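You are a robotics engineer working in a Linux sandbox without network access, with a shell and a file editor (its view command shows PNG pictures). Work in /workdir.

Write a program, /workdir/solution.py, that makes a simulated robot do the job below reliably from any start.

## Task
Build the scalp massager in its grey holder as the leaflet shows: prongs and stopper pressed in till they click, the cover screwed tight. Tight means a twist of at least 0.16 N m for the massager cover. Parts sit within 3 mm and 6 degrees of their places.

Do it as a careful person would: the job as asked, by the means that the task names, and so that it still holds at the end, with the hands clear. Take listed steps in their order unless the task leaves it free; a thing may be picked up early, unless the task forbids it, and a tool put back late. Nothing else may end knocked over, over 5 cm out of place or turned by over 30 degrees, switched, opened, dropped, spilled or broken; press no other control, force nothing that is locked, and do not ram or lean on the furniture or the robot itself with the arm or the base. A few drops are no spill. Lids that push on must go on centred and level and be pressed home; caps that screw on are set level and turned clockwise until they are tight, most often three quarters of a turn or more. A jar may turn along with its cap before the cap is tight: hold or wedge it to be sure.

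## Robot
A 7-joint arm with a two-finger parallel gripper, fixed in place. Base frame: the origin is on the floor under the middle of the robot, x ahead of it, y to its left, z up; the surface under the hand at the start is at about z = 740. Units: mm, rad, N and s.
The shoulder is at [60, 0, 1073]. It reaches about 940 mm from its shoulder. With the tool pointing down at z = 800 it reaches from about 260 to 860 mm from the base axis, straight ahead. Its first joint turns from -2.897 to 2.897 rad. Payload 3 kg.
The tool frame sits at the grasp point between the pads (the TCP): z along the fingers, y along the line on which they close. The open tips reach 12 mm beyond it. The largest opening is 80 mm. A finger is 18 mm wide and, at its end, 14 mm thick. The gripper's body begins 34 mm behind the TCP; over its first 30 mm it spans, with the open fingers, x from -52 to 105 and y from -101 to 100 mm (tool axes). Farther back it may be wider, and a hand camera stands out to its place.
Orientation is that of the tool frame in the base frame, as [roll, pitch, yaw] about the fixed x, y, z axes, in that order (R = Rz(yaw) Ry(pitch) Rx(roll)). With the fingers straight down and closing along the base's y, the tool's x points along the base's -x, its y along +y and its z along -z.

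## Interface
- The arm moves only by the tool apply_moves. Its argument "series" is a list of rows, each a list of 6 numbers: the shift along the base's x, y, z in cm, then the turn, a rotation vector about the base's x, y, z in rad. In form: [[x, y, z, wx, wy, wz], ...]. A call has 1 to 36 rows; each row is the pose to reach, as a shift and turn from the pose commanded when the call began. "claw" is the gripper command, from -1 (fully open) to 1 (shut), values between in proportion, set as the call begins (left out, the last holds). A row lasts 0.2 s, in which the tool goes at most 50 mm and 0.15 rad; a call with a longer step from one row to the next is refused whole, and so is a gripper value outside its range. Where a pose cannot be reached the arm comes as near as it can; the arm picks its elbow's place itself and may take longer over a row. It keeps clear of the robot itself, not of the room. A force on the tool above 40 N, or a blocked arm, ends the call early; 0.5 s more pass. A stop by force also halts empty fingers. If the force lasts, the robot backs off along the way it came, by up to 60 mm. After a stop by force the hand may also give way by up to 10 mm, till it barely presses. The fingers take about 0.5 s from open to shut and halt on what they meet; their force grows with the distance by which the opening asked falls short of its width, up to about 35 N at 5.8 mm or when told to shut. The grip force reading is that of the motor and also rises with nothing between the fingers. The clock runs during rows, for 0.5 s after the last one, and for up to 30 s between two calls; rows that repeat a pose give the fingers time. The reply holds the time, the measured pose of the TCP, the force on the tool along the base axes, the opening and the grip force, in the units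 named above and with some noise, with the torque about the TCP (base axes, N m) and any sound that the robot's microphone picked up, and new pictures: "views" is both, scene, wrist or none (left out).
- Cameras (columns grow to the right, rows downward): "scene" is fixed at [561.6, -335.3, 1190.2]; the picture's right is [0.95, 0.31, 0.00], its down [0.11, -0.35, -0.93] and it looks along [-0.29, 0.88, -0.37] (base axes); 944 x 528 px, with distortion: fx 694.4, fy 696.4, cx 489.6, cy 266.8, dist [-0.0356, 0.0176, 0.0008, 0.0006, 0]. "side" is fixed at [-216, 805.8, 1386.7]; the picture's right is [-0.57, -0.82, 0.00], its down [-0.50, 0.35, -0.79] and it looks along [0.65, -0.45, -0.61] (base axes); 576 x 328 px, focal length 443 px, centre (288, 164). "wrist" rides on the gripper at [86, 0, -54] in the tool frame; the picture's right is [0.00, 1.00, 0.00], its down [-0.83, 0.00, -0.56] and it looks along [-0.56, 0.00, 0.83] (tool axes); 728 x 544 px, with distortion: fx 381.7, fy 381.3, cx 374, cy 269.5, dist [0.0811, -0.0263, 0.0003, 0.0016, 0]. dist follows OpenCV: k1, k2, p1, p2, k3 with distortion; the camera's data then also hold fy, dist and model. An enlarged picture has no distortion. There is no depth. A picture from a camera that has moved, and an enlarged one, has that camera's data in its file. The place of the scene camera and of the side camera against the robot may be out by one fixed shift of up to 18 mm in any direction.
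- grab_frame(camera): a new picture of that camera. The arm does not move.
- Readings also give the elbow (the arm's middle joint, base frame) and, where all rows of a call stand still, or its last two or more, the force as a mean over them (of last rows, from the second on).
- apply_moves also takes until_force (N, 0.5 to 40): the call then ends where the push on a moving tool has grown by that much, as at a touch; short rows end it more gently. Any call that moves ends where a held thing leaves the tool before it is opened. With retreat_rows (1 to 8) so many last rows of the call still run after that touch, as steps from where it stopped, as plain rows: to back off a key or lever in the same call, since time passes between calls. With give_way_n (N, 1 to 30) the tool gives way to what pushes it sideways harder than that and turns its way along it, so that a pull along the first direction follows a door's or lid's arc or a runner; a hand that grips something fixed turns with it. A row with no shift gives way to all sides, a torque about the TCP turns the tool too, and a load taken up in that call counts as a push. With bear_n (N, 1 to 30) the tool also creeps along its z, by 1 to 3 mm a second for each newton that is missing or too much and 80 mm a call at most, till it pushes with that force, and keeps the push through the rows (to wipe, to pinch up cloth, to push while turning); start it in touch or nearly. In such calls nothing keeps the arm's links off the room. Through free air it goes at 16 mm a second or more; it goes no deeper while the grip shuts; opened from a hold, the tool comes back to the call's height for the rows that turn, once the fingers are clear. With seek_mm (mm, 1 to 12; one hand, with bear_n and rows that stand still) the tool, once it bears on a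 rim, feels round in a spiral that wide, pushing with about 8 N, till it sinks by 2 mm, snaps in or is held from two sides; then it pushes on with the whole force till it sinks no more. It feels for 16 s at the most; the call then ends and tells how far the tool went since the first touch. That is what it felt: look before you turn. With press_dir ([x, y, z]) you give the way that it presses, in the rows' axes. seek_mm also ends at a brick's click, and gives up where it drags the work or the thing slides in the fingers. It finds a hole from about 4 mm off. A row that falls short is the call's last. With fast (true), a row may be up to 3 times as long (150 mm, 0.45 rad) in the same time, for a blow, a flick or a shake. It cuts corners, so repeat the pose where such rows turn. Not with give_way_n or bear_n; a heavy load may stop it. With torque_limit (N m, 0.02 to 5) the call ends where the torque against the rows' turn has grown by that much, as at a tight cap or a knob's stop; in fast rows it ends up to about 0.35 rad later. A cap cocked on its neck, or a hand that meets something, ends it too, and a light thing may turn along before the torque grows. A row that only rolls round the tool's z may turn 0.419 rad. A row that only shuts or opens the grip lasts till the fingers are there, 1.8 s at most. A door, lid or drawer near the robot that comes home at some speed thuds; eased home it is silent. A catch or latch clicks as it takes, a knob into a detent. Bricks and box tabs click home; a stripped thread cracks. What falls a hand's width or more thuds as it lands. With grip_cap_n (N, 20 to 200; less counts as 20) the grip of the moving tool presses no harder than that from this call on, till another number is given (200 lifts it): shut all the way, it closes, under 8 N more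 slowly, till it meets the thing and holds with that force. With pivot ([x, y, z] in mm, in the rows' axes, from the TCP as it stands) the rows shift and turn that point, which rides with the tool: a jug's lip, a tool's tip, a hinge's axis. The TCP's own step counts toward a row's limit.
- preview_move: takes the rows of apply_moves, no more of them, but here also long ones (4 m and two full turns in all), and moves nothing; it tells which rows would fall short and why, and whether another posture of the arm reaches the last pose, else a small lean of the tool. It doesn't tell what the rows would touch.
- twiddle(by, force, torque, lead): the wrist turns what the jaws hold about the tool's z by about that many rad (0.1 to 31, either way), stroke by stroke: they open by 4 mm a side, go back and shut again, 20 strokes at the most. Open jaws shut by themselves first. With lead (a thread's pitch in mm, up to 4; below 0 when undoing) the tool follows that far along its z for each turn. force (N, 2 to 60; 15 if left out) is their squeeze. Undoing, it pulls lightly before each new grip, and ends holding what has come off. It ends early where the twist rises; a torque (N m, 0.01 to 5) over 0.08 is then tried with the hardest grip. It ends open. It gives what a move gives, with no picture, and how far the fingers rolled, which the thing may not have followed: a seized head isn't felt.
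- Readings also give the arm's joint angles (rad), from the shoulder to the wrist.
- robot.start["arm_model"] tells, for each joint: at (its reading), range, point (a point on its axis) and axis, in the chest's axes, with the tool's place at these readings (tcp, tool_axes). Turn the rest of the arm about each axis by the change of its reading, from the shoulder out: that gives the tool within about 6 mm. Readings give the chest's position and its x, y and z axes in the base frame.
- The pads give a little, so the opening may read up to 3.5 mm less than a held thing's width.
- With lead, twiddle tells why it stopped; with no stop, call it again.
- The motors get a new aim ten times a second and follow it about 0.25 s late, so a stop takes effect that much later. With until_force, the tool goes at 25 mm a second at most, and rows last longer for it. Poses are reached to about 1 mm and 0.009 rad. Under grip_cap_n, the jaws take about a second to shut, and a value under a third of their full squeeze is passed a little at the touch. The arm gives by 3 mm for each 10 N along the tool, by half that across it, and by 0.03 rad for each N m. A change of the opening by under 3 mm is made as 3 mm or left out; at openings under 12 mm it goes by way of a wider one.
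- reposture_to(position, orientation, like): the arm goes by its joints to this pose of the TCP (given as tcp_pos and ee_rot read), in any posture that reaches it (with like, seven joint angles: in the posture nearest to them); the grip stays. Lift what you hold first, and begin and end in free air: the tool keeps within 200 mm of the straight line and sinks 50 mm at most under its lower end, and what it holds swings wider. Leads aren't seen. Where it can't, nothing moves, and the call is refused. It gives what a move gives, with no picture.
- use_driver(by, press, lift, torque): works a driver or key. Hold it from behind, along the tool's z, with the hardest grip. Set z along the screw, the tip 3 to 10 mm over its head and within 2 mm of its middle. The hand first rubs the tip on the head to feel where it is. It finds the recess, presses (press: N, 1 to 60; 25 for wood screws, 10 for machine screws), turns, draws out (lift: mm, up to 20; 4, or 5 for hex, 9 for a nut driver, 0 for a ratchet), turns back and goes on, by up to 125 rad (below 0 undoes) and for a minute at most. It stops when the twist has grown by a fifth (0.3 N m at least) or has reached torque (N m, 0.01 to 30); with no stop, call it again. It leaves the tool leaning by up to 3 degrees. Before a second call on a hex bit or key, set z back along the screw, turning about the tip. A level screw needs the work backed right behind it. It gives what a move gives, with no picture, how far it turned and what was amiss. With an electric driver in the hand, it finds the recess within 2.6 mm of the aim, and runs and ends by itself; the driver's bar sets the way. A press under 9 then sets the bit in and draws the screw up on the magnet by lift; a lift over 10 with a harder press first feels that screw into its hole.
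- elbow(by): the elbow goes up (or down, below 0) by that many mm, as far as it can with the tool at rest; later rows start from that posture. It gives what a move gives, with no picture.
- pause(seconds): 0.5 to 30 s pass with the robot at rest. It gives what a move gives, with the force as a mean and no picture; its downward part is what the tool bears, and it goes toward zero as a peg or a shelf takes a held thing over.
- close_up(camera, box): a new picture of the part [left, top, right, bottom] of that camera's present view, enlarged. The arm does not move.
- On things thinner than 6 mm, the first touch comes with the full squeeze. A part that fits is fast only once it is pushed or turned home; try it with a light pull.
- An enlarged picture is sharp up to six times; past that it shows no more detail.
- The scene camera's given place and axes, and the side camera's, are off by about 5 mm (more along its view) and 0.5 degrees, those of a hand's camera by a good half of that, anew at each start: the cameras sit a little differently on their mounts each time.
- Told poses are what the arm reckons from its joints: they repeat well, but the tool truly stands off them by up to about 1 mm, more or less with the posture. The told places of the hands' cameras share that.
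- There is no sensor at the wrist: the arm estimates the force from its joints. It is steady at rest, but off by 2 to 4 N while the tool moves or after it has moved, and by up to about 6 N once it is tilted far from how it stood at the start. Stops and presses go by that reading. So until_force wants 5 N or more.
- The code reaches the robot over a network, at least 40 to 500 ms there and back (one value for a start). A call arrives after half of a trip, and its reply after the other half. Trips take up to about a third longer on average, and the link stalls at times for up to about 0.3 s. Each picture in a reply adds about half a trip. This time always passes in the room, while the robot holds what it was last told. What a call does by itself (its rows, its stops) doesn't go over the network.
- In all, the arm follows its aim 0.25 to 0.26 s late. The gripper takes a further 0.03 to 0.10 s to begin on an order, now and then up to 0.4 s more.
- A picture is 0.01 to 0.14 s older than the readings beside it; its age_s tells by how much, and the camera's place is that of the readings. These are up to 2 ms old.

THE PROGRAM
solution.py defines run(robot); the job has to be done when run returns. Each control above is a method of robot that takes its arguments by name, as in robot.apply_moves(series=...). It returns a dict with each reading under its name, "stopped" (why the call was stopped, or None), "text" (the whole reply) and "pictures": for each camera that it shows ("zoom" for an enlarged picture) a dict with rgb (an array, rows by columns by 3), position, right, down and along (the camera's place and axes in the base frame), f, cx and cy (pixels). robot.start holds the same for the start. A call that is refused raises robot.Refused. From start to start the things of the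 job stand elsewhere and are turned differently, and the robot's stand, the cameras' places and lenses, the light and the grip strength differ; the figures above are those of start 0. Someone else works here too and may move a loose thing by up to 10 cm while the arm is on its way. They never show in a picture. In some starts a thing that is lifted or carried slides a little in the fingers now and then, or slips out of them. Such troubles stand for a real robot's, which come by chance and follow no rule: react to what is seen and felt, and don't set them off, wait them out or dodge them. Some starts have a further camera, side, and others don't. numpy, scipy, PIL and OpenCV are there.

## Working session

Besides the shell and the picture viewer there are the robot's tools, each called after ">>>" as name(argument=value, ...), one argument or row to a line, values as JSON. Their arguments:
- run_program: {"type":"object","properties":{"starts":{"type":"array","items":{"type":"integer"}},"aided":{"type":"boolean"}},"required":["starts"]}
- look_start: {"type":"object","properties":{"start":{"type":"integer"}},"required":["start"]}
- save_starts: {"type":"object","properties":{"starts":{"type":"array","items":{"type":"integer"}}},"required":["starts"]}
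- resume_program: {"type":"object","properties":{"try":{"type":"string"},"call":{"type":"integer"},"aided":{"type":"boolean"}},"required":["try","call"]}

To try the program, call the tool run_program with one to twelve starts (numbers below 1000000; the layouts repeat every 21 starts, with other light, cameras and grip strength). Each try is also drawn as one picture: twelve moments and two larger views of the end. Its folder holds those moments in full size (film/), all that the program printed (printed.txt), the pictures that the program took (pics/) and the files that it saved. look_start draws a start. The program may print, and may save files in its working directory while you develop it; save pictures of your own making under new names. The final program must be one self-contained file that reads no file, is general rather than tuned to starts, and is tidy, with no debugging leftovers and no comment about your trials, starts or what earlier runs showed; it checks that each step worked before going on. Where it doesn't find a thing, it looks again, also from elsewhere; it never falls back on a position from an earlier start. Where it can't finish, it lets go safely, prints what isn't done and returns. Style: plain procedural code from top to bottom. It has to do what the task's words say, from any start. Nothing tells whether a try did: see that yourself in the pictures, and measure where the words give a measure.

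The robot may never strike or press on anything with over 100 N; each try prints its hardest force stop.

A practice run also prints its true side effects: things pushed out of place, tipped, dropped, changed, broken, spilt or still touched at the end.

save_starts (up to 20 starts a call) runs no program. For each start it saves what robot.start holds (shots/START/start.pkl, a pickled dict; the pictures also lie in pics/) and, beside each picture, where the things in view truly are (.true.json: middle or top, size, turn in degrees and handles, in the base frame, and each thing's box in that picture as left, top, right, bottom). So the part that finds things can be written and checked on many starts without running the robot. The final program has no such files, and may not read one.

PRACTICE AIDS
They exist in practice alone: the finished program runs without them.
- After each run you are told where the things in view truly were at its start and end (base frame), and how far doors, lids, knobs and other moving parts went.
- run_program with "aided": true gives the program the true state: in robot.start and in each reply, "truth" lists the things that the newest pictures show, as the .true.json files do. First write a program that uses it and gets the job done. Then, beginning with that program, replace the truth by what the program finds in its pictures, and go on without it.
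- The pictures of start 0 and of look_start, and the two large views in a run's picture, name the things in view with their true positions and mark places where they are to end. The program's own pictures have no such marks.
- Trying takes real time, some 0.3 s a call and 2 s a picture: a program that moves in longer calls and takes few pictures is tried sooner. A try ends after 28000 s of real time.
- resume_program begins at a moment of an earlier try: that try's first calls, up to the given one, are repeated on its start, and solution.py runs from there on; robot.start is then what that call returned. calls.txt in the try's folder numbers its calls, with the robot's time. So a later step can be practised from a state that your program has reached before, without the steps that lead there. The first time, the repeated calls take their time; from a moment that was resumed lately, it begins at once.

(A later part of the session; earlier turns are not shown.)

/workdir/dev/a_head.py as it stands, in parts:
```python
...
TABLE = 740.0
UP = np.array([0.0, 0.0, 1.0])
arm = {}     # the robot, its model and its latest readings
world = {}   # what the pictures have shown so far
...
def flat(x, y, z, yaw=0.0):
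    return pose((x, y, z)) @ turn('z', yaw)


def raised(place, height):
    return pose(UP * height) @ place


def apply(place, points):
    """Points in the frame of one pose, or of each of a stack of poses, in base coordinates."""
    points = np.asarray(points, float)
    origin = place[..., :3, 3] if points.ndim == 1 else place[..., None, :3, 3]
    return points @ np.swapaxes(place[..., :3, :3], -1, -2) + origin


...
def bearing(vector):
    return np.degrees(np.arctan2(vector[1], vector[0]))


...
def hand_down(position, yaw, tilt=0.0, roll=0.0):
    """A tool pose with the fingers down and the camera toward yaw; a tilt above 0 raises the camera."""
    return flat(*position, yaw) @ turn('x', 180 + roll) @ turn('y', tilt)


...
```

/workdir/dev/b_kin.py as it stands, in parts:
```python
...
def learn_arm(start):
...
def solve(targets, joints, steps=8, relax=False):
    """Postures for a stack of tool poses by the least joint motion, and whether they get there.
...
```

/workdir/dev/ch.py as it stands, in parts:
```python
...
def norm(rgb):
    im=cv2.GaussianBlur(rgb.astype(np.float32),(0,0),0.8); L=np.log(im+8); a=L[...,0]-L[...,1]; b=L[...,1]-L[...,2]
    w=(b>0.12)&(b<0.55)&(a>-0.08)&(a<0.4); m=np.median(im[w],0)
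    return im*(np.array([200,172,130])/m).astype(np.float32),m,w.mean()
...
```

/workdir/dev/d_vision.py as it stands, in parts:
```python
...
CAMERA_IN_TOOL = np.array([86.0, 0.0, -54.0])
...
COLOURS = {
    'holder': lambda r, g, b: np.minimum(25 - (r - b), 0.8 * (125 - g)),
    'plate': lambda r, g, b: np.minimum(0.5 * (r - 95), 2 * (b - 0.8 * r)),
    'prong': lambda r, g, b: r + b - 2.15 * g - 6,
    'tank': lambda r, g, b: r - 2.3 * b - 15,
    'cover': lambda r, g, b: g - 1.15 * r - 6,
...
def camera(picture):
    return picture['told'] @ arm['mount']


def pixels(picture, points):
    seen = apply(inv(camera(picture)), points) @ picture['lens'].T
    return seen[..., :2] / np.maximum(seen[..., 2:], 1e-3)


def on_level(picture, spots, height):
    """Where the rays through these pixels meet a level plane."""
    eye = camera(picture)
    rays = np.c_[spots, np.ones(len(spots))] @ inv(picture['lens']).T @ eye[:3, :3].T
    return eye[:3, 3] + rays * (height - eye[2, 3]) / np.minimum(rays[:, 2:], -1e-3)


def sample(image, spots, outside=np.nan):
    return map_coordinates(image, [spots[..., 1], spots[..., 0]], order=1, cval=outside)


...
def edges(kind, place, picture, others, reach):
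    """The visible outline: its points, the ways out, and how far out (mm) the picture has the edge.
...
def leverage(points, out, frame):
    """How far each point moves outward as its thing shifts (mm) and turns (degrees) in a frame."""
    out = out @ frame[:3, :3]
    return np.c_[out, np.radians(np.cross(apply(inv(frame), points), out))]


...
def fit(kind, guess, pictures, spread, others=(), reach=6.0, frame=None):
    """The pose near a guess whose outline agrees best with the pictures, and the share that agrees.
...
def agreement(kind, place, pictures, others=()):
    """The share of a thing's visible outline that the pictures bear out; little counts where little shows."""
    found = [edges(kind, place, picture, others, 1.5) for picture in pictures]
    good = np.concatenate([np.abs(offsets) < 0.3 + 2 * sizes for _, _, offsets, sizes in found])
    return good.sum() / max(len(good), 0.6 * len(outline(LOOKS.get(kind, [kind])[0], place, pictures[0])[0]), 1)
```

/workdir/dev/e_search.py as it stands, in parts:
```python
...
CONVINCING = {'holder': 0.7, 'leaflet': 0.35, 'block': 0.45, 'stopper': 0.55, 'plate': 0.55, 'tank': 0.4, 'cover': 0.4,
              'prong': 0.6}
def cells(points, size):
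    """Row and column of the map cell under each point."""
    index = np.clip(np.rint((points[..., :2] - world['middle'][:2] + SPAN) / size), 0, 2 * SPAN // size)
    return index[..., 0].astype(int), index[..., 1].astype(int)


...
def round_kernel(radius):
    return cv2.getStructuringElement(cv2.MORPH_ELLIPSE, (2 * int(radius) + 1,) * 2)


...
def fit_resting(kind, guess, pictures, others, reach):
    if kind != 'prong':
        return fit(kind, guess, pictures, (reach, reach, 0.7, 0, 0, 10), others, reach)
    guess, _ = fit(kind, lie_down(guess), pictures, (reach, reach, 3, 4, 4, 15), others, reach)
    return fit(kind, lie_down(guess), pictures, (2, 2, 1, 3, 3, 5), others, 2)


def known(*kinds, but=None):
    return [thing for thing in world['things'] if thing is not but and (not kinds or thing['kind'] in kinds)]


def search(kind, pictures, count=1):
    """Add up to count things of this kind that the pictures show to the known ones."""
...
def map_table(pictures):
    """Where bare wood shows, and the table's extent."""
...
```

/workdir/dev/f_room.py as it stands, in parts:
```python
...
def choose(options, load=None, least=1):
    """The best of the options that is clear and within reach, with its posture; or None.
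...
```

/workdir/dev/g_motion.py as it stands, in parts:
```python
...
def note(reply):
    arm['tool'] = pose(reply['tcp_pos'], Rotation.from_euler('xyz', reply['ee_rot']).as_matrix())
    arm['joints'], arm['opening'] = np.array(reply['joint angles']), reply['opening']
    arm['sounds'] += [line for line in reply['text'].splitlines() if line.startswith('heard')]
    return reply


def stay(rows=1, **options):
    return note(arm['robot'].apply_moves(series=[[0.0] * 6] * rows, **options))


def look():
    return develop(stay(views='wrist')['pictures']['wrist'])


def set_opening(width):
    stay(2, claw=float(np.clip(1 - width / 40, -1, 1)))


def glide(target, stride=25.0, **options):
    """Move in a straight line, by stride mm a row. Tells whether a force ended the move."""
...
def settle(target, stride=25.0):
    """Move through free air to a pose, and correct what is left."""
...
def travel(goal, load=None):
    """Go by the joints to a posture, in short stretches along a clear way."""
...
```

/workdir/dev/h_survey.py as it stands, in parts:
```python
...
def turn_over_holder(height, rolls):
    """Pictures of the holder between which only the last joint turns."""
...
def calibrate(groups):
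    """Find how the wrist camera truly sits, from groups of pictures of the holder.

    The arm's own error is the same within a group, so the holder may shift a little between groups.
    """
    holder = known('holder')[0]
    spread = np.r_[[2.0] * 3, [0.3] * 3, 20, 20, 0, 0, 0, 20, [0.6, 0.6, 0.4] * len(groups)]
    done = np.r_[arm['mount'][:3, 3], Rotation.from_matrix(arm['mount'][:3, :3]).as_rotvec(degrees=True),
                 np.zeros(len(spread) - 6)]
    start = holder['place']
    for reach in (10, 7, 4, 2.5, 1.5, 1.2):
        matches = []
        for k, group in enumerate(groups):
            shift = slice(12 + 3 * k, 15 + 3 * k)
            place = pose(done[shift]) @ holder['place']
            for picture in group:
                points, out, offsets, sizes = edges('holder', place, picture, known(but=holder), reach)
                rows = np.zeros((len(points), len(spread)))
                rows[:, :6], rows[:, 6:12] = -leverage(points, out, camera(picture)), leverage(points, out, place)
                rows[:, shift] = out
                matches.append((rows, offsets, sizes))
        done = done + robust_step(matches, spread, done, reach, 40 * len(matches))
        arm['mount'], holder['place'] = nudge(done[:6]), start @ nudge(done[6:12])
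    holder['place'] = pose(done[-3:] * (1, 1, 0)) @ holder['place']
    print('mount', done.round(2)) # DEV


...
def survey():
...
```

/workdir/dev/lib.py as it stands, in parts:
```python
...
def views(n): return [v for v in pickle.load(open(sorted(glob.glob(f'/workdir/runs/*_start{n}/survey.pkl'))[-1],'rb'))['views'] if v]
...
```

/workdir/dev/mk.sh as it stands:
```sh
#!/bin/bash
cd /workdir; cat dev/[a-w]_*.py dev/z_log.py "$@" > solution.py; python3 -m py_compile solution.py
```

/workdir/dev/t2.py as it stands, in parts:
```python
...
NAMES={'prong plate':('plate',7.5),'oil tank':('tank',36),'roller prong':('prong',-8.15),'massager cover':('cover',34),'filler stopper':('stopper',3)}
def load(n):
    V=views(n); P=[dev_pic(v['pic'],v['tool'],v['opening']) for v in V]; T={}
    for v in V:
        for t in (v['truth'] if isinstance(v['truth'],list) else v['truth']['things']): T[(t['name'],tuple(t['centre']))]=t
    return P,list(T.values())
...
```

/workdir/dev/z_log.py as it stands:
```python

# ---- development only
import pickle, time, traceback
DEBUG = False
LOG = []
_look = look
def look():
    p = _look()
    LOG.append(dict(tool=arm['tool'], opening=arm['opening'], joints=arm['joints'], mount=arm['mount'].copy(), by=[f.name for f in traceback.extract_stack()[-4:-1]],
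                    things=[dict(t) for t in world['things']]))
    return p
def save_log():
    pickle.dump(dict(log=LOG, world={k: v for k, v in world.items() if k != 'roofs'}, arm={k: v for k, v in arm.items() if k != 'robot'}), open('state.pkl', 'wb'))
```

View /tmp/a.png

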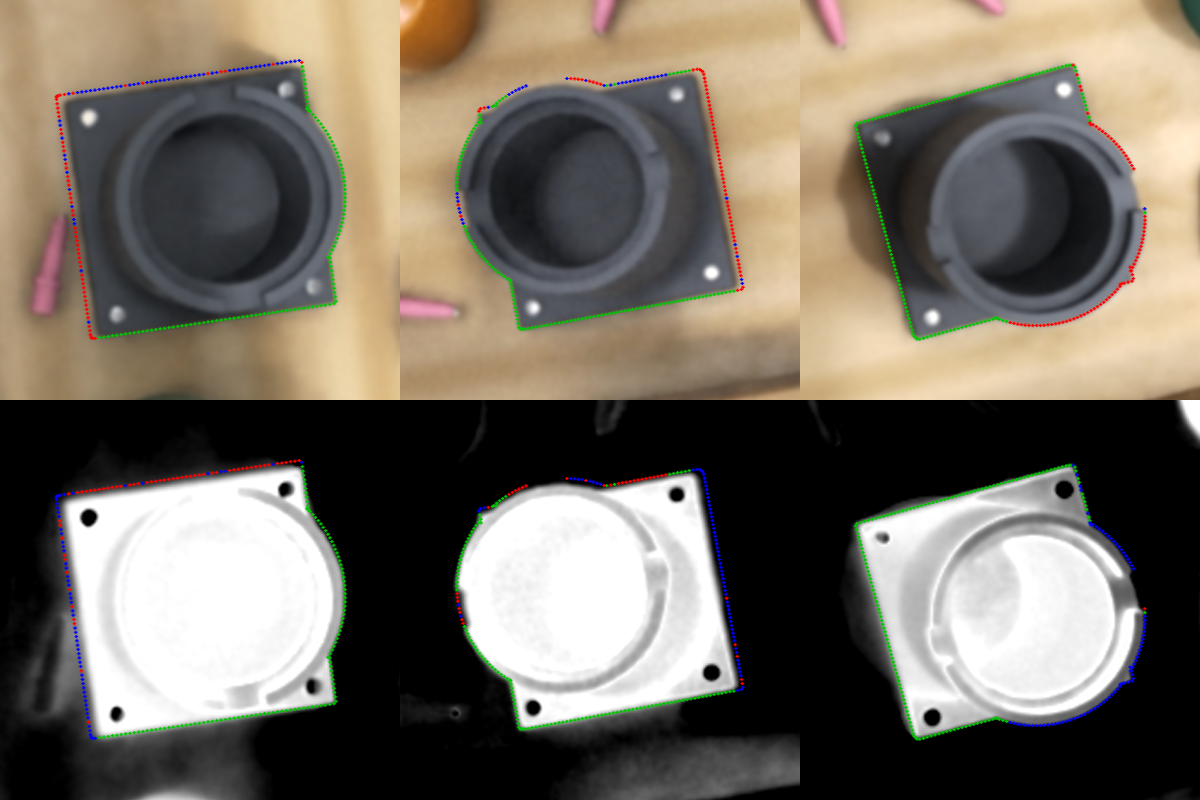

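```bash
cd /workdir; cat > /tmp/t.py <<'E'
__name__='x'
exec(open('/workdir/dev/t2.py').read())
for n in (15,14,7,5,10,0,1,3):
    P,T=load(n); world.clear(); world['things']=[]; world['middle']=camera(P[0])[:3,3]
    CONVINCING['holder']=0.45
    search('holder',P[:1]); h0=known()[0]['place']
    out=[]
    for p in P[:3]:
        h,q=fit('holder',h0,[p],(10,10,15,0,0,10),[],10)
        B=[]
        for b in ((47,47),(-47,47),(-47,-47),(47,-47)):
            u=pixels(p,apply(h,[*b,7.5])); x,y=np.rint(u).astype(int)
            w=p['rgb'][y-4:y+5,x-4:x+5,2]
            if w.shape!=(9,9) or w.max()<110: B.append([np.nan]*3); continue
            w=np.clip(w-(w.max()+w.min())/2,0,None); yy,xx=np.mgrid[-4:5,-4:5]
            B.append(on_level(p,[[x+(w*xx).sum()/w.sum(),y+(w*yy).sum()/w.sum()]],747.5)[0])
        B=np.array(B); out.append((round(h[2,3]-740,1),round(q,2),np.linalg.norm(B-np.roll(B,1,0),axis=1).round(1).tolist()))
    print(n,out, [(t['name'][:6],t['size']) for t in T if t['name'] in ('oil tank','prong plate')][:2])
E
python3 /tmp/t.py 2>&1 | grep -v try
```

```text
15 [(np.float64(-11.4), np.float64(1.0), [89.7, 89.7, 89.5, 90.2]), (np.float64(-11.0), np.float64(1.0), [89.8, 90.3, 89.5, 90.0]), (np.float64(-11.2), np.float64(1.0), [90.9, 90.7, 94.2, 92.8])] [('prong ', [112.0, 81.0, 15.0]), ('oil ta', [68.0, 68.0, 72.0])]
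14 [(np.float64(-10.3), np.float64(0.96), [93.5, 94.4, 90.2, 90.1]), (np.float64(-7.7), np.float64(1.0), [90.2, 90.3, 90.9, 90.1]), (np.float64(-8.7), np.float64(0.89), [92.3, 90.6, 90.6, 92.2])] [('prong ', [112.0, 81.0, 15.0]), ('oil ta', [68.0, 68.0, 72.0])]
7 [(np.float64(-12.3), np.float64(0.71), [89.4, 92.7, 92.9, 89.5]), (np.float64(1.1), np.float64(1.0), [92.5, 92.6, 92.3, 93.4]), (np.float64(-12.7), np.float64(0.71), [89.6, nan, nan, 90.1])] [('prong ', [112.0, 81.0, 15.0]), ('oil ta', [68.0, 68.0, 72.0])]
5 [(np.float64(3.6), np.float64(0.95), [98.7, 94.0, nan, nan]), (np.float64(4.4), np.float64(0.89), [95.6, 94.6, 92.8, 95.4]), (np.float64(2.7), np.float64(0.94), [99.0, 94.4, nan, nan])] [('prong ', [112.0, 81.0, 15.0]), ('oil ta', [68.0, 68.0, 72.0])]
Traceback (most recent call last):
  File "/tmp/t.py", line 6, in <module>
    search('holder',P[:1]); h0=known()[0]['place']
                               ~~~~~~~^^^
IndexError: list index out of range
```

```bash
cd /workdir; python3 - <<'E'
p='dev/e_search.py'; s=open(p).read()
s=s.replace("return fit(kind, guess, pictures, (reach, reach, 0.7, 0, 0, 10), others, reach)","return fit(kind, guess, pictures, (reach, reach, 7 if kind == 'holder' else 0.7, 0, 0, 10), others, reach)")
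open(p,'w').write(s)
p='dev/h_survey.py'; s=open(p).read()
s=s.replace("spread = np.r_[[2.0] * 3, [0.3] * 3,","spread = np.r_[3, 3, 7, [0.4] * 3,")
s=s.replace("""    start = holder['place']
""","""    start = holder['place'] = flat(*holder['place'][:2, 3], TABLE, bearing(holder['place'][:3, 0]))
""")
s=s.replace("for reach in (10, 7, 4, 2.5, 1.5, 1.2):","for reach in (16, 12, 8, 5, 3, 2, 1.2, 1.2):")
open(p,'w').write(s)
E
cat > /tmp/t.py <<'E'
__name__='x'
exec(open('/workdir/dev/t2.py').read())
import io,contextlib
for n in map(int,sys.argv[1:]):
    P,T=load(n); out=[]
    for g in (125,150,175):
      COLOURS['holder']=lambda r,gg,b: np.minimum(25 - (r - b), 0.8 * (g - gg))
      for p in P: p.pop('holder',None)
      arm['mount']=np.eye(4); world.clear(); world['things']=[]; world['middle']=camera(P[1])[:3,3]
      with contextlib.redirect_stdout(io.StringIO()):
        search('holder',P[1:2])
        if not known(): out.append('none'); continue
        q=agreement('holder',known()[0]['place'],P[1:2])
        calibrate([[p] for p in P[1:]])
      out.append((round(float(q),2),round(float(agreement('holder',known()[0]['place'],P[1:])),2),arm['mount'][:3,3].round(1).tolist()))
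    print(n,out)
E
(python3 /tmp/t.py 0 1 2 3 4 5 6 7 8 9 > /tmp/o1.txt 2>&1 &  python3 /tmp/t.py 10 11 12 13 14 15 16 17 18 19 > /tmp/o2.txt 2>&1; wait); cat /tmp/o1.txt /tmp/o2.txt
```

```text
0 [(0.97, 0.9, [1.7, -6.4, -2.6]), (0.97, 0.92, [1.6, -6.4, -3.6]), (0.97, 0.92, [1.4, -6.7, -3.9])]
1 [(1.0, 0.97, [1.3, -2.2, -2.4]), (1.0, 0.96, [0.8, -2.8, -3.1]), (1.0, 0.96, [0.8, -2.9, -3.2])]
2 [(1.0, 0.99, [0.5, -6.3, -8.6]), (1.0, 0.99, [0.5, -6.7, -9.0]), (1.0, 0.99, [0.3, -6.6, -9.1])]
3 [(1.0, 0.98, [2.7, -4.5, -3.0]), (1.0, 0.98, [2.0, -5.0, -4.2]), (1.0, 0.98, [2.0, -5.1, -4.3])]
4 [(1.0, 1.0, [0.6, -5.1, -0.8]), (1.0, 1.0, [0.7, -5.0, -1.6]), (1.0, 1.0, [0.6, -5.0, -1.6])]
5 [(0.89, 0.92, [0.2, -5.4, 3.0]), (0.9, 0.92, [0.4, -5.7, 2.3]), (0.91, 0.93, [0.2, -5.4, 1.8])]
6 [(0.97, 0.95, [2.1, -6.1, -4.5]), (1.0, 0.93, [1.2, -6.7, -5.7]), (1.0, 0.93, [1.2, -6.7, -5.7])]
7 [(1.0, 0.91, [-1.2, -6.2, 0.8]), (1.0, 0.99, [-0.4, -7.1, -0.4]), (1.0, 0.99, [-0.6, -7.4, -0.5])]
8 [(1.0, 0.95, [0.5, -4.5, -5.9]), (1.0, 0.99, [0.6, -5.2, -6.5]), (1.0, 0.99, [0.4, -5.4, -6.6])]
9 [(0.96, 0.97, [-0.8, -3.4, 1.4]), (1.0, 0.98, [-1.4, -4.6, -0.2]), (1.0, 0.98, [-1.5, -4.8, -0.4])]
10 [(1.0, 0.97, [2.3, -3.6, -9.8]), (1.0, 0.97, [1.6, -4.5, -11.0]), (1.0, 0.97, [1.6, -4.5, -11.1])]
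11 [(0.94, 0.91, [-0.0, -2.8, -3.8]), (0.94, 0.92, [-0.1, -3.1, -4.6]), (0.94, 0.92, [-0.4, -3.5, -4.8])]
12 [(1.0, 0.99, [-0.0, -4.4, -0.3]), (1.0, 0.99, [0.2, -4.5, -0.6]), (1.0, 0.99, [0.1, -4.5, -0.6])]
13 [(1.0, 0.99, [-0.1, -5.3, -4.5]), (1.0, 0.99, [-0.6, -6.3, -5.6]), (1.0, 0.99, [-0.7, -6.4, -5.7])]
14 [(0.99, 0.95, [1.3, -2.9, -8.1]), (1.0, 0.97, [0.7, -3.8, -9.3]), (1.0, 0.97, [0.6, -4.1, -9.4])]
15 [(1.0, 0.99, [1.0, -3.2, -11.5]), (1.0, 1.0, [0.9, -3.5, -11.9]), (1.0, 0.99, [0.9, -3.6, -11.9])]
16 [(1.0, 0.99, [-0.3, -5.5, -8.2]), (1.0, 1.0, [0.1, -6.0, -9.0]), (1.0, 0.99, [-0.1, -6.5, -9.1])]
17 [(0.99, 0.97, [-0.9, -1.8, -4.2]), (1.0, 0.97, [-1.3, -2.6, -5.5]), (1.0, 0.97, [-1.4, -2.7, -5.5])]
18 [(0.91, 0.82, [-0.9, -3.5, 1.2]), (0.91, 0.88, [-0.9, -4.6, 0.6]), (0.91, 0.88, [-1.1, -4.6, 0.5])]
19 [(1.0, 0.98, [0.5, -3.5, 2.8]), (1.0, 0.98, [0.1, -4.3, 2.2]), (1.0, 0.98, [0.1, -4.3, 2.2])]
```

```bash
cd /workdir; sed -i 's/0.8 \* (125 - g)/0.8 * (150 - g)/' dev/d_vision.py; cat > /tmp/t.py <<'E'
__name__='x'
exec(open('/workdir/dev/t2.py').read())
import io,contextlib
np.set_printoptions(linewidth=200,suppress=True)
for n in (15,10,2,5,19):
    V=views(n); P,T=load(n)
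    arm['mount']=np.eye(4); world.clear(); world['things']=[]; world['middle']=camera(P[1])[:3,3]
    with contextlib.redirect_stdout(io.StringIO()): search('holder',P[1:2])
    h=known()[0]['place']; p=P[1]; sh=V[1]['pic']
    raw=cv2.undistort(sh['rgb'].astype(np.float32),p['lens'],np.array(sh['dist']))
    pts,out,off,sz=edges('holder',h,p,[],2); ok=np.isfinite(off)
    steps=np.arange(-4,4.1,0.5)
    L=pts[ok,None]+(off[ok,None]+sz[ok,None]*steps)[...,None]*out[ok,None]
    prof=np.nanmean(sample(raw[...,0],pixels(p,L)),0); print(n,prof.round(0),round(h[2,3]-740,1))
    # plate and others with free z
    t=[t for t in T if t['name']=='prong plate'][0]
    world['area']=np.ones((501,501),np.uint8); CONVINCING['plate']=0.3
    with contextlib.redirect_stdout(io.StringIO()): search('plate',P[1:2]); search('block',P[1:2])
    for x in known('plate','block'):
        pl,q=fit(x['kind'],x['place'],P[1:2],(8,8,10,0,0,5),[],6); print('  ',x['kind'],round(pl[2,3]-740,1),round(q,2))
E
python3 /tmp/t.py
```

```text
15 [ 71.  70.  70.  69.  69.  68.  69.  75.  94. 116. 130. 137. 138. 139. 141. 142. 144.] -11.0
   plate -12.7 0.98
   block -14.0 1.0
10 [ 80.  79.  78.  78.  77.  78.  82.  90. 105. 122. 136. 147. 152. 155. 156. 158. 159.] -10.8
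   plate -13.1 0.96
2 [ 89.  88.  87.  85.  84.  83.  86.  95. 112. 133. 150. 161. 166. 169. 170. 171. 173.] -8.3
   plate -10.8 0.96
5 [ 69.  69.  69.  69.  68.  67.  70.  79.  99. 118. 127. 133. 136. 138. 140. 142. 144.] 4.6
   plate -2.9 0.97
   block -0.5 1.0
19 [ 84.  84.  84.  84.  83.  81.  83.  90. 109. 132. 149. 158. 161. 163. 165. 167. 169.] 2.3
   plate -0.6 0.93
```

```bash
cd /workdir; cat > /tmp/t.py <<'E'
__name__='x'
exec(open('/workdir/dev/t2.py').read())
import io,contextlib
np.set_printoptions(linewidth=200,suppress=True)
for n in map(int,sys.argv[1:]):
    P,T=load(n); P=P[1:]
    arm['mount']=np.eye(4); world.clear(); world['things']=[]; world['middle']=camera(P[0])[:3,3]
    with contextlib.redirect_stdout(io.StringIO()):
        search('holder',P[:1]); world['middle']=known()[0]['place'][:3,3]; calibrate([[p] for p in P]); map_table(P); world['area']=cv2.dilate(world['table'],round_kernel(15))
        for k,c in (('block',1),('cover',1),('tank',1),('plate',1),('prong',5)): search(k,P,c)
    pickle.dump((dict(world),arm['mount']),open(f'/tmp/c{n}.pkl','wb'))
    m0=arm['mount'][:3,3].copy(); arm['mount']=np.eye(4)
    rows=[];rhs=[]; zs={}
    for t in T:
        if t['name'] in NAMES and known(NAMES[t['name']][0]):
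            k,z=NAMES[t['name']]; x=min(known(k),key=lambda x:np.linalg.norm(apply(x['place'],[0,0,z])-t['centre']))
            for p in P:
                pl,q=fit(k,x['place'],[p],(10,10,0,0,0,3),known(but=x),12)
                if q<0.75: continue
                if k!='prong': zs.setdefault(k,[]).append(fit(k,pl,[p],(10,10,15,0,0,3),known(but=x),4)[0][2,3]-740)
                c=apply(pl,[0,0,z]); e=c-t['centre']; ray=c-camera(p)[:3,3]
                for o in ((1,0,0),(0,1,0)):
                    o=np.array(o,float); o=o-UP*(ray@o)/ray[2]
                    rows.append(-leverage(c[None],o[None],camera(p))[0]); rhs.append(e@o*0+ (e[:2]@o[:2]))
    A=np.array(rows); b=np.array(rhs); pr=np.diag(1/np.array([5,5,10,.5,.5,.5])**2)
    w=np.ones(len(b))
    for _ in range(5):
        s=np.linalg.solve(A.T*w@A+pr,A.T*w@b); r=b-A@s; w=1/(1+(r/1.5)**2)
    zh=[fit('holder',known()[0]['place'],[p],(10,10,15,0,0,3),known()[1:],12)[0][2,3]-740 for p in P]
    print(n,len(b),'truth-based',s.round(2),'rms',np.median(abs(r)).round(2),'holder-based',m0.round(1),'z by size: holder',np.median(zh).round(1),{k:float(np.median(v).round(1)) for k,v in zs.items()})
E
(python3 /tmp/t.py 0 1 2 3 4 5 6 7 8 9 > /tmp/o1.txt 2>&1 &  python3 /tmp/t.py 10 11 12 13 14 15 16 17 18 19 > /tmp/o2.txt 2>&1; wait); cat /tmp/o1.txt /tmp/o2.txt
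```

```text
0 40 truth-based [ 3.58 -1.58  0.34  0.19 -0.28  0.08] rms 0.31 holder-based [ 1.6 -6.4 -3.6] z by size: holder -3.2 {'plate': -3.6, 'cover': -8.3}
1 58 truth-based [ 1.08 -0.04 -0.85  0.4  -0.2   0.09] rms 0.33 holder-based [ 0.8 -2.8 -3.1] z by size: holder -3.7 {'plate': -6.6, 'tank': -7.1, 'cover': -7.8}
2 46 truth-based [ 0.97 -2.67 -5.39  0.06 -0.07 -0.06] rms 0.32 holder-based [ 0.5 -6.7 -9. ] z by size: holder -9.1 {'plate': -12.1, 'tank': -7.7, 'cover': -12.6}
3 54 truth-based [ 2.82 -0.73 -1.57 -0.1   0.17 -0.03] rms 0.38 holder-based [ 2.  -5.  -4.2] z by size: holder -4.1 {'plate': -5.3, 'cover': -8.3}
4 54 truth-based [ 1.21 -1.19  1.28 -0.05 -0.25  0.07] rms 0.27 holder-based [ 0.7 -5.  -1.6] z by size: holder -2.3 {'plate': -6.2, 'tank': -5.7, 'cover': -2.4}
5 60 truth-based [-1.31 -2.14  4.98  0.3  -0.27  0.14] rms 0.32 holder-based [ 0.4 -5.7  2.3] z by size: holder 2.9 {'plate': -2.4, 'tank': -0.5}
6 50 truth-based [ 0.87 -2.6  -1.64 -0.02 -0.14  0.01] rms 0.25 holder-based [ 1.2 -6.7 -5.7] z by size: holder -5.9 {'plate': -7.2, 'tank': -7.9}
7 66 truth-based [-0.85 -1.14  3.66  0.14 -0.13 -0.02] rms 0.29 holder-based [-0.4 -7.1 -0.4] z by size: holder -0.7 {'plate': -3.9, 'tank': -3.3, 'cover': -3.5}
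8 46 truth-based [ 2.95 -0.04 -2.9   0.28 -0.13  0.14] rms 0.43 holder-based [ 0.6 -5.2 -6.5] z by size: holder -6.6 {'plate': -8.1, 'tank': -6.9}
9 62 truth-based [-0.46 -0.66  3.53  0.11 -0.05  0.3 ] rms 0.23 holder-based [-1.4 -4.6 -0.2] z by size: holder -0.8 {'tank': -3.3, 'cover': -4.9}
10 52 truth-based [ 0.82 -0.1  -7.24 -0.34 -0.08 -0.01] rms 0.45 holder-based [  1.6  -4.5 -11. ] z by size: holder -11.0 {'plate': -10.4, 'cover': -15.8}
11 58 truth-based [ 2.66  0.43 -1.38  0.05 -0.12  0.45] rms 0.27 holder-based [-0.1 -3.1 -4.6] z by size: holder -4.4 {'plate': -6.3, 'tank': -7.6, 'cover': -8.7}
12 64 truth-based [ 0.57  0.88  2.91  0.25 -0.04  0.26] rms 0.22 holder-based [ 0.2 -4.5 -0.6] z by size: holder -1.3 {'plate': -3.8, 'tank': -3.9, 'cover': -3.9}
13 52 truth-based [-1.14 -1.48 -1.94 -0.25 -0.14 -0.12] rms 0.34 holder-based [-0.6 -6.3 -5.6] z by size: holder -6.2 {'plate': -9.2, 'tank': -2.6, 'cover': -8.4}
14 50 truth-based [-2.45  0.9  -6.47  0.01 -0.14 -0.45] rms 0.38 holder-based [ 0.7 -3.8 -9.3] z by size: holder -9.8 {'plate': -11.0, 'cover': -14.0}
15 40 truth-based [ 1.56  1.84 -9.37  0.25 -0.16 -0.2 ] rms 0.4 holder-based [  0.9  -3.5 -11.9] z by size: holder -12.0 {'plate': -13.2}
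16 40 truth-based [-0.24 -2.46 -6.21  0.06 -0.06 -0.05] rms 0.23 holder-based [ 0.1 -6.  -9. ] z by size: holder -8.8 {'plate': -10.7, 'tank': -9.5}
17 54 truth-based [-1.3   3.69 -1.47 -0.28  0.16  0.27] rms 0.35 holder-based [-1.3 -2.6 -5.5] z by size: holder -5.4 {'plate': -6.5, 'tank': -6.3, 'cover': -10.0}
18 42 truth-based [-3.47  0.34  4.23 -0.01  0.1  -0.19] rms 0.3 holder-based [-0.9 -4.6  0.6] z by size: holder 0.3 {'plate': -1.9, 'tank': -1.1, 'cover': -4.7}
19 62 truth-based [ 1.   -2.65  5.04 -0.04 -0.04  0.12] rms 0.25 holder-based [ 0.1 -4.3  2.2] z by size: holder 1.7 {'plate': -0.8, 'tank': -0.2, 'cover': -1.0}
```

```bash
cd /workdir; cat > /tmp/t.py <<'E'
__name__='x'
exec(open('/workdir/dev/t2.py').read())
import collections
S=collections.defaultdict(set)
for n in range(20):
    for v in views(n):
        for t in (v['truth'] if isinstance(v['truth'],list) else v['truth']['things']): S[t['name']].add(tuple(t['size']))
for k,v in S.items(): print(k,list(v)[:4])
print(t)
E
python3 /tmp/t.py; cat dev/t1.py; python3 - <<'E'
import pickle,glob
for r in (4,6,7,9):
    L=pickle.load(open(glob.glob(f'/workdir/runs/{r:03d}_*')[0]+'/log.pkl','rb')); print(r,[(i,l['tag'],l['pic']['rgb'].shape[1]) for i,l in enumerate(L)])
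E
```

```text
exec(open('/workdir/dev/lib.py').read())
L=logpics(4)
R=Rotation.from_rotvec(np.array([-2.67,2.16,-.62])/1000).as_matrix()
arm['mount']=pose((-1.63,-2.21,-.33),R.T)
ims=[]
lying=lambda x,y,yaw: flat(x,y,747.2,yaw)@turn('y',83)
for k,g,idx in (('holder',flat(379.7,510.2,740),(1,3,5)),('plate',flat(125,473.4,740,17),(7,9,11)),('tank',flat(253,584,740),(13,15,17)),('cover',flat(538,582,740),(37,39,41)),('stopper',flat(525,365,780),(25,27,29)),('block',flat(422.7,365,740),(19,21,23)),('prong',None,(31,33,35))):
    P=[L[i] for i in idx]; t=time.time(); creases(k); t1=time.time()
    if k=='prong':
        p,q=max((fit(k,flat(487,477,0,y)@lying(8,0,0),P,(5,5,1,2,2,20)) for y in range(0,360,30)),key=lambda a:a[1])
    else: p,q=fit(k,g,P,(5,5,2,.01,.01,5))
    print(k,len(creases(k)[0]),np.round(p[:3,3],2),round(bearing(p[:3,0]),2),round(lean(p),1),round(q,2),round(t1-t,2),round(time.time()-t1,2))
    rows=[]
    for x in P:
        X,o,d,z=edges(k,p,x,[],1.5); l=apply(inv(p),X); ol=o@p[:3,:3]; rows.append(np.c_[np.hypot(l[:,0],l[:,1]),l[:,2],d,ol[:,2]])
    r=np.concatenate(rows); r=r[np.isfinite(r[:,2])]
    key=np.c_[np.round(r[:,0]/4)*4,np.round(r[:,1]/3)*3]
    print('   ',[(int(u[0]),int(u[1]),int(m.sum()),round(float(np.median(r[m,2])),2),round(float(np.median(r[m,3])),1)) for u in np.unique(key,axis=0) for m in [(key==u).all(1)] if m.sum()>7])
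    ims+=[overlay(x,[(k,p)],crop=1.1,size=390) for x in P[1:]]
mont(ims,'/tmp/a.png',5,390)
4 [(0, 'holder_full', 728), (1, 'holder', 728), (2, 'holder_full', 728), (3, 'holder', 728), (4, 'holder_full', 728), (5, 'holder', 728), (6, 'plate_full', 728), (7, 'plate', 728), (8, 'plate_full', 728), (9, 'plate', 728), (10, 'plate_full', 728), (11, 'plate', 728), (12, 'tank_full', 728), (13, 'tank', 728), (14, 'tank_full', 728), (15, 'tank', 728), (16, 'tank_full', 728), (17, 'tank', 728), (18, 'block_full', 728), (19, 'block', 728), (20, 'block_full', 728), (21, 'block', 728), (22, 'block_full', 728), (23, 'block', 728), (24, 'stopper_full', 728), (25, 'stopper', 728), (26, 'stopper_full', 728), (27, 'stopper', 728), (28, 'stopper_full', 728), (29, 'stopper', 728), (30, 'prong_full', 728), (31, 'prong', 728), (32, 'prong_full', 728), (33, 'prong', 728), (34, 'prong_full', 728), (35, 'prong', 728), (36, 'cover_full', 728), (37, 'cover', 728), (38, 'cover_full', 728), (39, 'cover', 728), (40, 'cover_full', 728), (41, 'cover', 728), (42, 'holder_scene', 944), (43, 'plate_scene', 944), (44, 'tank_scene', 944), (45, 'block_scene', 944), (46, 'stopper_scene', 944), (47, 'prong_scene', 944), (48, 'cover_scene', 944)]
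6 [(0, '', 728), (1, '', 944), (2, '', 728), (3, '', 728), (4, '', 728), (5, '', 728), (6, '', 728), (7, '', 728), (8, '', 728), (9, '', 728), (10, '', 944)]
7 [(0, '', 728), (1, '', 944), (2, '', 728), (3, '', 728), (4, '', 728), (5, '', 944), (6, '', 728), (7, '', 944), (8, '', 728)]
9 [(0, '', 728), (1, '', 728), (2, '', 728), (3, '', 728), (4, '', 944), (5, '', 728), (6, '', 728), (7, '', 728), (8, '', 944), (9, '', 944), (10, '', 728), (11, '', 944), (12, '', 728), (13, '', 728), (14, '', 944), (15, '', 944), (16, '', 944), (17, '', 728)]Traceback (most recent call last):
  File "/tmp/t.py", line 7, in <module>
    for t in (v['truth'] if isinstance(v['truth'],list) else v['truth']['things']): S[t['name']].add(tuple(t['size']))
                                                                                                           ~^^^^^^^^
KeyError: 'size'
```

```bash
cd /workdir; cat > dev/z_cal.py <<'E'
def touch(point, name):
    opts=[{'cost':0,'opening':0,'route':[hand_down(point+UP*40,yaw),hand_down(point+UP*25,yaw)]} for yaw in range(0,360,30)]
    b=choose(opts); travel(b['joints']); settle(raised(b['route'][1],-8))
    out=[]
    glide(raised(arm['tool'],-12),1,until_force=8)
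    for k in range(6):
        r=stay(2); out.append((round(r['tcp_pos'][2],1),r['ft_force'][2]))
        note(arm['robot'].apply_moves(series=[[0,0,0.1,0,0,0]]*2))
    print(name,out); glide(raised(arm['tool'],40))
def run(robot):
    arm.update(robot=robot, sounds=[], mount=np.eye(4), gain=1.0)
    world['things'] = []
    learn_arm(robot.start); note(robot.start)
    try:
        survey(); n=len(LOG)
        for h in (1000,930,860): turn_over_holder(h,(-2.8,-1.4,0,1.4,2.6))
        print('first',n,len(LOG))
        for kind in ('holder','plate','tank','cover','stopper'):
            p=known(kind)[0]['place'][:3,3]; out=bearing(p-arm['points'][0])
            for yaw,tilt,dist in ((180,-15,170),(100,0,170),(-100,0,170),(150,34,190),(-60,34,190),(60,34,260)):
                t=hand_down((0,0,0),out+yaw,tilt); t[:3,3]=p+UP*(10 if kind=='plate' else 25)-t[:3,:3]@(CAMERA_IN_TOOL+dist*np.array([-.56,0,.83]))
                b=choose([{'cost':0,'opening':80,'route':[t]}],least=3)
                if b: travel(b['joints']); look()
            print(kind,len(LOG))
        set_opening(0); h=known('holder')[0]['place']
        touch(apply(h,(0,46,47.5)),'lip')
        free=[apply(h,(x,y,0)) for x in range(-130,131,10) for y in range(-130,131,10) if world['roofs'][cells(apply(h,(x,y,0)),1)][-1]<100 and np.hypot(x,y)>110]
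        for p in sorted(free,key=lambda p:np.linalg.norm(p-arm['points'][0]))[:1]: touch(p,'table')
    finally: save_log()
E
dev/mk.sh dev/z_cal.py
```

```text
(no output)
```

>>> run_program(
  starts=[7,15,19,2],
)

```text
start 7: the program crashed; ended at 103 s after 53 calls; force stops 0; side effects: none; picture: runs/017_start7/film.png
truly, at the start (base frame, mm): prong plate middle [126.0, 473.0, 747.0], turned 17.0 degrees; oil tank middle [253.0, 584.0, 776.0], turned -177.0 degrees; roller prong middle [395.0, 618.0, 746.0], turned 11.0 degrees; roller prong middle [487.0, 477.0, 746.0], turned 18.0 degrees; roller prong middle [325.0, 628.0, 746.0], turned -20.0 degrees; roller prong middle [554.0, 318.0, 746.0], turned -55.0 degrees; roller prong middle [561.0, 454.0, 746.0], turned 3.0 degrees; massager cover middle [538.0, 582.0, 774.0], turned -117.0 degrees; filler stopper middle [525.0, 365.0, 783.0], turned 180.0 degrees; address label middle [-25.0, 463.0, 815.0], turned 0.0 degrees; label feeder middle [-25.0, 506.0, 777.0], turned 0.0 degrees; massager leaflet middle [348.0, 768.0, 873.0], turned 2.0 degrees; prong block middle [440.0, 365.0, 760.0], turned 0.0 degrees; balm tin middle [-45.0, 355.0, 750.0], turned 0.0 degrees; pink mailer right inner wall middle [-137.0, 439.0, 741.0], turned to 0.0 degrees (shut 90.0, open 0.0)
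truly, at the end (base frame, mm): prong plate middle [126.0, 473.0, 747.0], turned 17.0 degrees; oil tank middle [253.0, 584.0, 776.0], turned -177.0 degrees; roller prong middle [395.0, 618.0, 746.0], turned 11.0 degrees; roller prong middle [487.0, 477.0, 746.0], turned 18.0 degrees; roller prong middle [325.0, 628.0, 746.0], turned -20.0 degrees; roller prong middle [554.0, 318.0, 746.0], turned -55.0 degrees; roller prong middle [561.0, 454.0, 746.0], turned 3.0 degrees; massager cover middle [538.0, 582.0, 774.0], turned -117.0 degrees; filler stopper middle [525.0, 365.0, 783.0], turned 180.0 degrees; prong block middle [440.0, 365.0, 760.0], turned 0.0 degrees; massager leaflet middle [348.0, 768.0, 873.0], turned 2.0 degrees; address label middle [-25.0, 463.0, 815.0], turned 0.0 degrees; label feeder middle [-25.0, 506.0, 777.0], turned 0.0 degrees
truly, parts that move: pink mailer right inner wall turns from 90 (shut) to 0 (open) degrees: 0 at the start, 0 to 0 on the way, 0 at the end
mount [-0.49 -1.18  1.03 -0.03 -0.22 -0.13 -4.99  1.03  0.    0.   -0.    0.25
 -0.    0.    0.01]
     try leaflet [303.6 802.6 739.9] 0.47 0.07
mount [-1.03 -2.7   1.87 -0.17 -0.16 -0.06  0.08  0.15  0.   -0.    0.   -0.01
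 -0.08 -0.14 -0.73  0.08  0.15  0.76]
notch [0.12 0.45 0.24 0.77]
Traceback (most recent call last):
  File "solution.py", line 973, in run
    for h in (1000,930,860): turn_over_holder(h,(-2.8,-1.4,0,1.4,2.6))
                             ~~~~~~~~~~~~~~~~^^^^^^^^^^^^^^^^^^^^^^^^^
  File "solution.py", line 848, in turn_over_holder
    travel(np.r_[found[0][:6], roll])
    ~~~~~~^^^^^^^^^^^^^^^^^^^^^^^^^^^
  File "solution.py", line 791, in travel
    reply = arm['robot'].reposture_to(position=tool[:3, 3].tolist(), orientation=angles.tolist(),
Refused: it found no way there; nothing moved

start 15: the program crashed; ended at 108 s after 54 calls; force stops 1, the hardest at 51 N; side effects: none; picture: runs/017_start15/film.png
truly, at the start (base frame, mm): prong plate middle [694.0, 476.0, 747.0], turned -32.0 degrees; oil tank middle [866.0, 398.0, 776.0], turned 139.0 degrees; roller prong middle [681.0, 180.0, 746.0], turned 134.0 degrees; roller prong middle [725.0, 196.0, 746.0], turned -8.0 degrees; roller prong middle [593.0, 328.0, 746.0], turned 88.0 degrees; roller prong middle [448.0, 191.0, 746.0], turned -77.0 degrees; roller prong middle [383.0, 307.0, 746.0], turned -123.0 degrees; massager cover middle [546.0, 221.0, 774.0], turned -120.0 degrees; filler stopper middle [455.0, 313.0, 783.0], turned 45.0 degrees; prong block middle [515.0, 373.0, 760.0], turned -135.0 degrees
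truly, at the end (base frame, mm): prong plate middle [694.0, 476.0, 747.0], turned -32.0 degrees; oil tank middle [866.0, 398.0, 776.0], turned 139.0 degrees; roller prong middle [681.0, 180.0, 746.0], turned 134.0 degrees; roller prong middle [725.0, 196.0, 746.0], turned -8.0 degrees; roller prong middle [593.0, 328.0, 746.0], turned 88.0 degrees; roller prong middle [448.0, 191.0, 746.0], turned -77.0 degrees; roller prong middle [383.0, 307.0, 746.0], turned -123.0 degrees; massager cover middle [546.0, 221.0, 774.0], turned -120.0 degrees; filler stopper middle [455.0, 313.0, 783.0], turned 45.0 degrees; prong block middle [515.0, 373.0, 760.0], turned -135.0 degrees; massager leaflet middle [888.0, 136.0, 873.0], turned -127.0 degrees
mount [  1.01   1.61 -11.43   0.07   0.02  -0.02  -0.07  -0.7   -0.    -0.
  -0.    -0.08   0.    -0.    -0.05]
     try leaflet [896.9 117.9 740.1] 0.44 0.11
mount [ 9.200e-01  4.000e-01 -1.071e+01 -4.000e-02  3.000e-02  1.000e-02
  1.800e-01 -1.000e-01 -0.000e+00  0.000e+00  0.000e+00  1.000e-02
 -2.000e-01 -6.000e-02 -5.700e-01  2.000e-01  6.000e-02  5.400e-01]
notch [0.13 0.68 0.2  0.49]
Traceback (most recent call last):
  File "solution.py", line 973, in run
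    for h in (1000,930,860): turn_over_holder(h,(-2.8,-1.4,0,1.4,2.6))
                             ~~~~~~~~~~~~~~~~^^^^^^^^^^^^^^^^^^^^^^^^^
  File "solution.py", line 848, in turn_over_holder
    travel(np.r_[found[0][:6], roll])
    ~~~~~~^^^^^^^^^^^^^^^^^^^^^^^^^^^
  File "solution.py", line 794, in travel
    raise Trouble('the arm met something on its way')
<run_path>.Trouble: the arm met something on its way

start 19: the program crashed; ended at 133 s after 51 calls; force stops 1, the hardest at 74 N; side effects: none; picture: runs/017_start19/film.png
truly, at the start (base frame, mm): prong plate middle [190.0, 713.0, 747.0], turned -55.0 degrees; oil tank middle [407.0, 749.0, 776.0], turned -121.0 degrees; roller prong middle [715.0, 564.0, 745.0], turned -101.0 degrees; roller prong middle [455.0, 365.0, 746.0], turned -88.0 degrees; roller prong middle [357.0, 658.0, 746.0], turned -60.0 degrees; roller prong middle [497.0, 494.0, 746.0], turned -60.0 degrees; roller prong middle [383.0, 579.0, 747.0], turned -52.0 degrees; massager cover middle [578.0, 574.0, 774.0], turned 69.0 degrees; filler stopper middle [405.0, 425.0, 783.0], turned 135.0 degrees; prong block middle [344.0, 485.0, 760.0], turned -45.0 degrees
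truly, at the end (base frame, mm): prong plate middle [190.0, 713.0, 747.0], turned -55.0 degrees; oil tank middle [407.0, 749.0, 776.0], turned -121.0 degrees; roller prong middle [715.0, 564.0, 745.0], turned -101.0 degrees; roller prong middle [455.0, 365.0, 746.0], turned -88.0 degrees; roller prong middle [357.0, 658.0, 746.0], turned -60.0 degrees; roller prong middle [497.0, 494.0, 746.0], turned -60.0 degrees; roller prong middle [383.0, 579.0, 747.0], turned -52.0 degrees; massager cover middle [578.0, 574.0, 774.0], turned 69.0 degrees; filler stopper middle [405.0, 425.0, 783.0], turned 135.0 degrees; prong block middle [344.0, 485.0, 760.0], turned -45.0 degrees; massager leaflet middle [653.0, 829.0, 873.0], turned -44.0 degrees
truly, parts that move: pink mailer right inner wall turns from 90 (shut) to 0 (open) degrees: 0 at the start, 0 to 0 on the way, 0 at the end
mount [-0.73 -1.23  2.69  0.07  0.06  0.06 -1.83  4.12  0.   -0.    0.    0.23
 -0.    0.    0.02]
     try leaflet [551.5 780.9 739.9] 0.59 0.07
     try leaflet [225.5 881.8 740. ] 0.34 0.04
     try leaflet [612.2 714.4 739.9] 0.22 0.06
     try leaflet [164.  764.2 739.8] 0.15 0.09
     try leaflet [227.1 874.4 739.9] 0.1 0.05
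     try stopper [403.9 425.2 781.1] 0.87 0.54
mount [-0.12 -2.99  3.   -0.15 -0.02  0.   -0.14  0.11  0.    0.    0.   -0.01
  0.17  0.01 -0.47 -0.17 -0.01  0.5 ]
notch [0.57 0.41 0.64 0.12]
Traceback (most recent call last):
  File "solution.py", line 973, in run
    for h in (1000,930,860): turn_over_holder(h,(-2.8,-1.4,0,1.4,2.6))
                             ~~~~~~~~~~~~~~~~^^^^^^^^^^^^^^^^^^^^^^^^^
  File "solution.py", line 848, in turn_over_holder
    travel(np.r_[found[0][:6], roll])
    ~~~~~~^^^^^^^^^^^^^^^^^^^^^^^^^^^
  File "solution.py", line 794, in travel
    raise Trouble('the arm met something on its way')
<run_path>.Trouble: the arm met something on its way

start 2: the program crashed; ended at 81 s after 37 calls; force stops 0; side effects: none; picture: runs/017_start2/film.png
truly, at the start (base frame, mm): prong plate middle [31.0, 570.0, 747.0], turned 2.0 degrees; oil tank middle [321.0, 763.0, 776.0], turned -161.0 degrees; roller prong middle [414.0, 528.0, 746.0], turned 68.0 degrees; roller prong middle [224.0, 767.0, 746.0], turned 118.0 degrees; roller prong middle [95.0, 456.0, 746.0], turned -168.0 degrees; roller prong middle [402.0, 473.0, 746.0], turned -39.0 degrees; roller prong middle [152.0, 753.0, 746.0], turned 9.0 degrees; massager cover middle [398.0, 616.0, 774.0], turned 9.0 degrees; filler stopper middle [364.0, 525.0, 783.0], turned -179.0 degrees; prong block middle [279.0, 523.0, 760.0], turned 1.0 degrees
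truly, at the end (base frame, mm): prong plate middle [31.0, 570.0, 747.0], turned 2.0 degrees; oil tank middle [321.0, 763.0, 776.0], turned -161.0 degrees; roller prong middle [414.0, 528.0, 746.0], turned 68.0 degrees; roller prong middle [224.0, 767.0, 746.0], turned 118.0 degrees; roller prong middle [95.0, 456.0, 746.0], turned -168.0 degrees; roller prong middle [402.0, 473.0, 746.0], turned -39.0 degrees; roller prong middle [152.0, 753.0, 746.0], turned 9.0 degrees; massager cover middle [398.0, 616.0, 774.0], turned 9.0 degrees; filler stopper middle [364.0, 525.0, 783.0], turned -179.0 degrees; prong block middle [279.0, 523.0, 760.0], turned 1.0 degrees; massager leaflet middle [160.0, 931.0, 873.0], turned 4.0 degrees; address label middle [-175.0, 613.0, 815.0], turned 0.0 degrees
mount [ 0.96 -1.56 -8.05  0.05  0.01 -0.03 -1.56  2.79 -0.   -0.   -0.    0.07
 -0.    0.   -0.01]
     try leaflet [140.6 919.8 739.8] 0.44 0.06
     try prong [421.3 519.  747.5] 0.52 0.53
     try prong [-252.6  541.9  746.8] 0.17 0.38
mount [ 0.33 -3.71 -7.42 -0.18  0.09  0.04  0.11  0.01  0.    0.   -0.   -0.03
 -0.1  -0.01 -0.74  0.1   0.01  0.76]
notch [0.14 0.55 0.16 0.7 ]
Traceback (most recent call last):
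  File "solution.py", line 973, in run
    for h in (1000,930,860): turn_over_holder(h,(-2.8,-1.4,0,1.4,2.6))
                             ~~~~~~~~~~~~~~~~^^^^^^^^^^^^^^^^^^^^^^^^^
  File "solution.py", line 848, in turn_over_holder
    travel(np.r_[found[0][:6], roll])
    ~~~~~~^^^^^^^^^^^^^^^^^^^^^^^^^^^
  File "solution.py", line 791, in travel
    reply = arm['robot'].reposture_to(position=tool[:3, 3].tolist(), orientation=angles.tolist(),
Refused: it found no way there; nothing moved
```

```bash
cd /workdir; for s in 7 15 19 2; do echo == $s; tail -4 runs/017_start$s/calls.txt | cut -c1-420; done; python3 - <<'E'
import pickle,numpy as np
np.set_printoptions(precision=2,suppress=True,linewidth=200)
for s in (7,15,19,2):
    st=pickle.load(open(f'/workdir/runs/017_start{s}/state.pkl','rb')); print(s,st['arm']['joints'],st['arm']['tool'][:3,3]); print([ (l['joints'].round(2).tolist(),l['tool'][2,3]) for l in st['log'][-2:]])
E
```

```text
== 7
49 98.2 s apply_moves
50 99.7 s reposture_to
51 101.5 s reposture_to
52 102.4 s apply_moves
== 15
51 102.9 s apply_moves
52 104.3 s reposture_to
53 105.7 s reposture_to
54 107.9 s reposture_to
== 19
48 125.1 s reposture_to
49 126.2 s apply_moves
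50 127.8 s reposture_to
51 133.0 s reposture_to
== 2
33 75.8 s reposture_to
34 76.8 s apply_moves
35 80.1 s reposture_to
36 81.0 s apply_moves
7 [ 2.17  1.72 -1.64  1.92  1.69  1.69  2.08] [384.9 507.  859.9]
[([2.06, 0.75, -1.19, 1.95, 0.82, 1.04, 2.07], np.float64(930.1)), ([2.17, 1.72, -1.64, 1.92, 1.69, 1.69, 2.08], np.float64(859.9))]
15 [ 1.16  0.98 -0.94  1.68  0.84  1.31  1.61] [607.7 241.4 813.3]
[([0.47, 0.5, -0.02, 1.75, 0.01, 0.89, 1.38], np.float64(930.0)), ([1.37, 0.96, -1.2, 1.68, 0.96, 1.2, 2.07], np.float64(930.3))]
19 [ 0.69  0.86  0.33  1.55 -0.09  1.33 -1.14] [368.3 489.2 788.3]
[([0.96, 0.67, 0.05, 1.45, -0.04, 1.02, 1.4], np.float64(929.9)), ([1.8, 1.24, -1.35, 1.37, 1.2, 1.44, 2.07], np.float64(930.2))]
2 [ 2.25  1.06 -1.41  1.54  1.05  1.44  2.07] [ 231.6  656.7 1000. ]
[([1.34, 0.46, -0.03, 1.62, 0.02, 1.06, 1.4], np.float64(1000.3)), ([2.25, 1.06, -1.4, 1.54, 1.05, 1.44, 2.07], np.float64(1000.0))]
```

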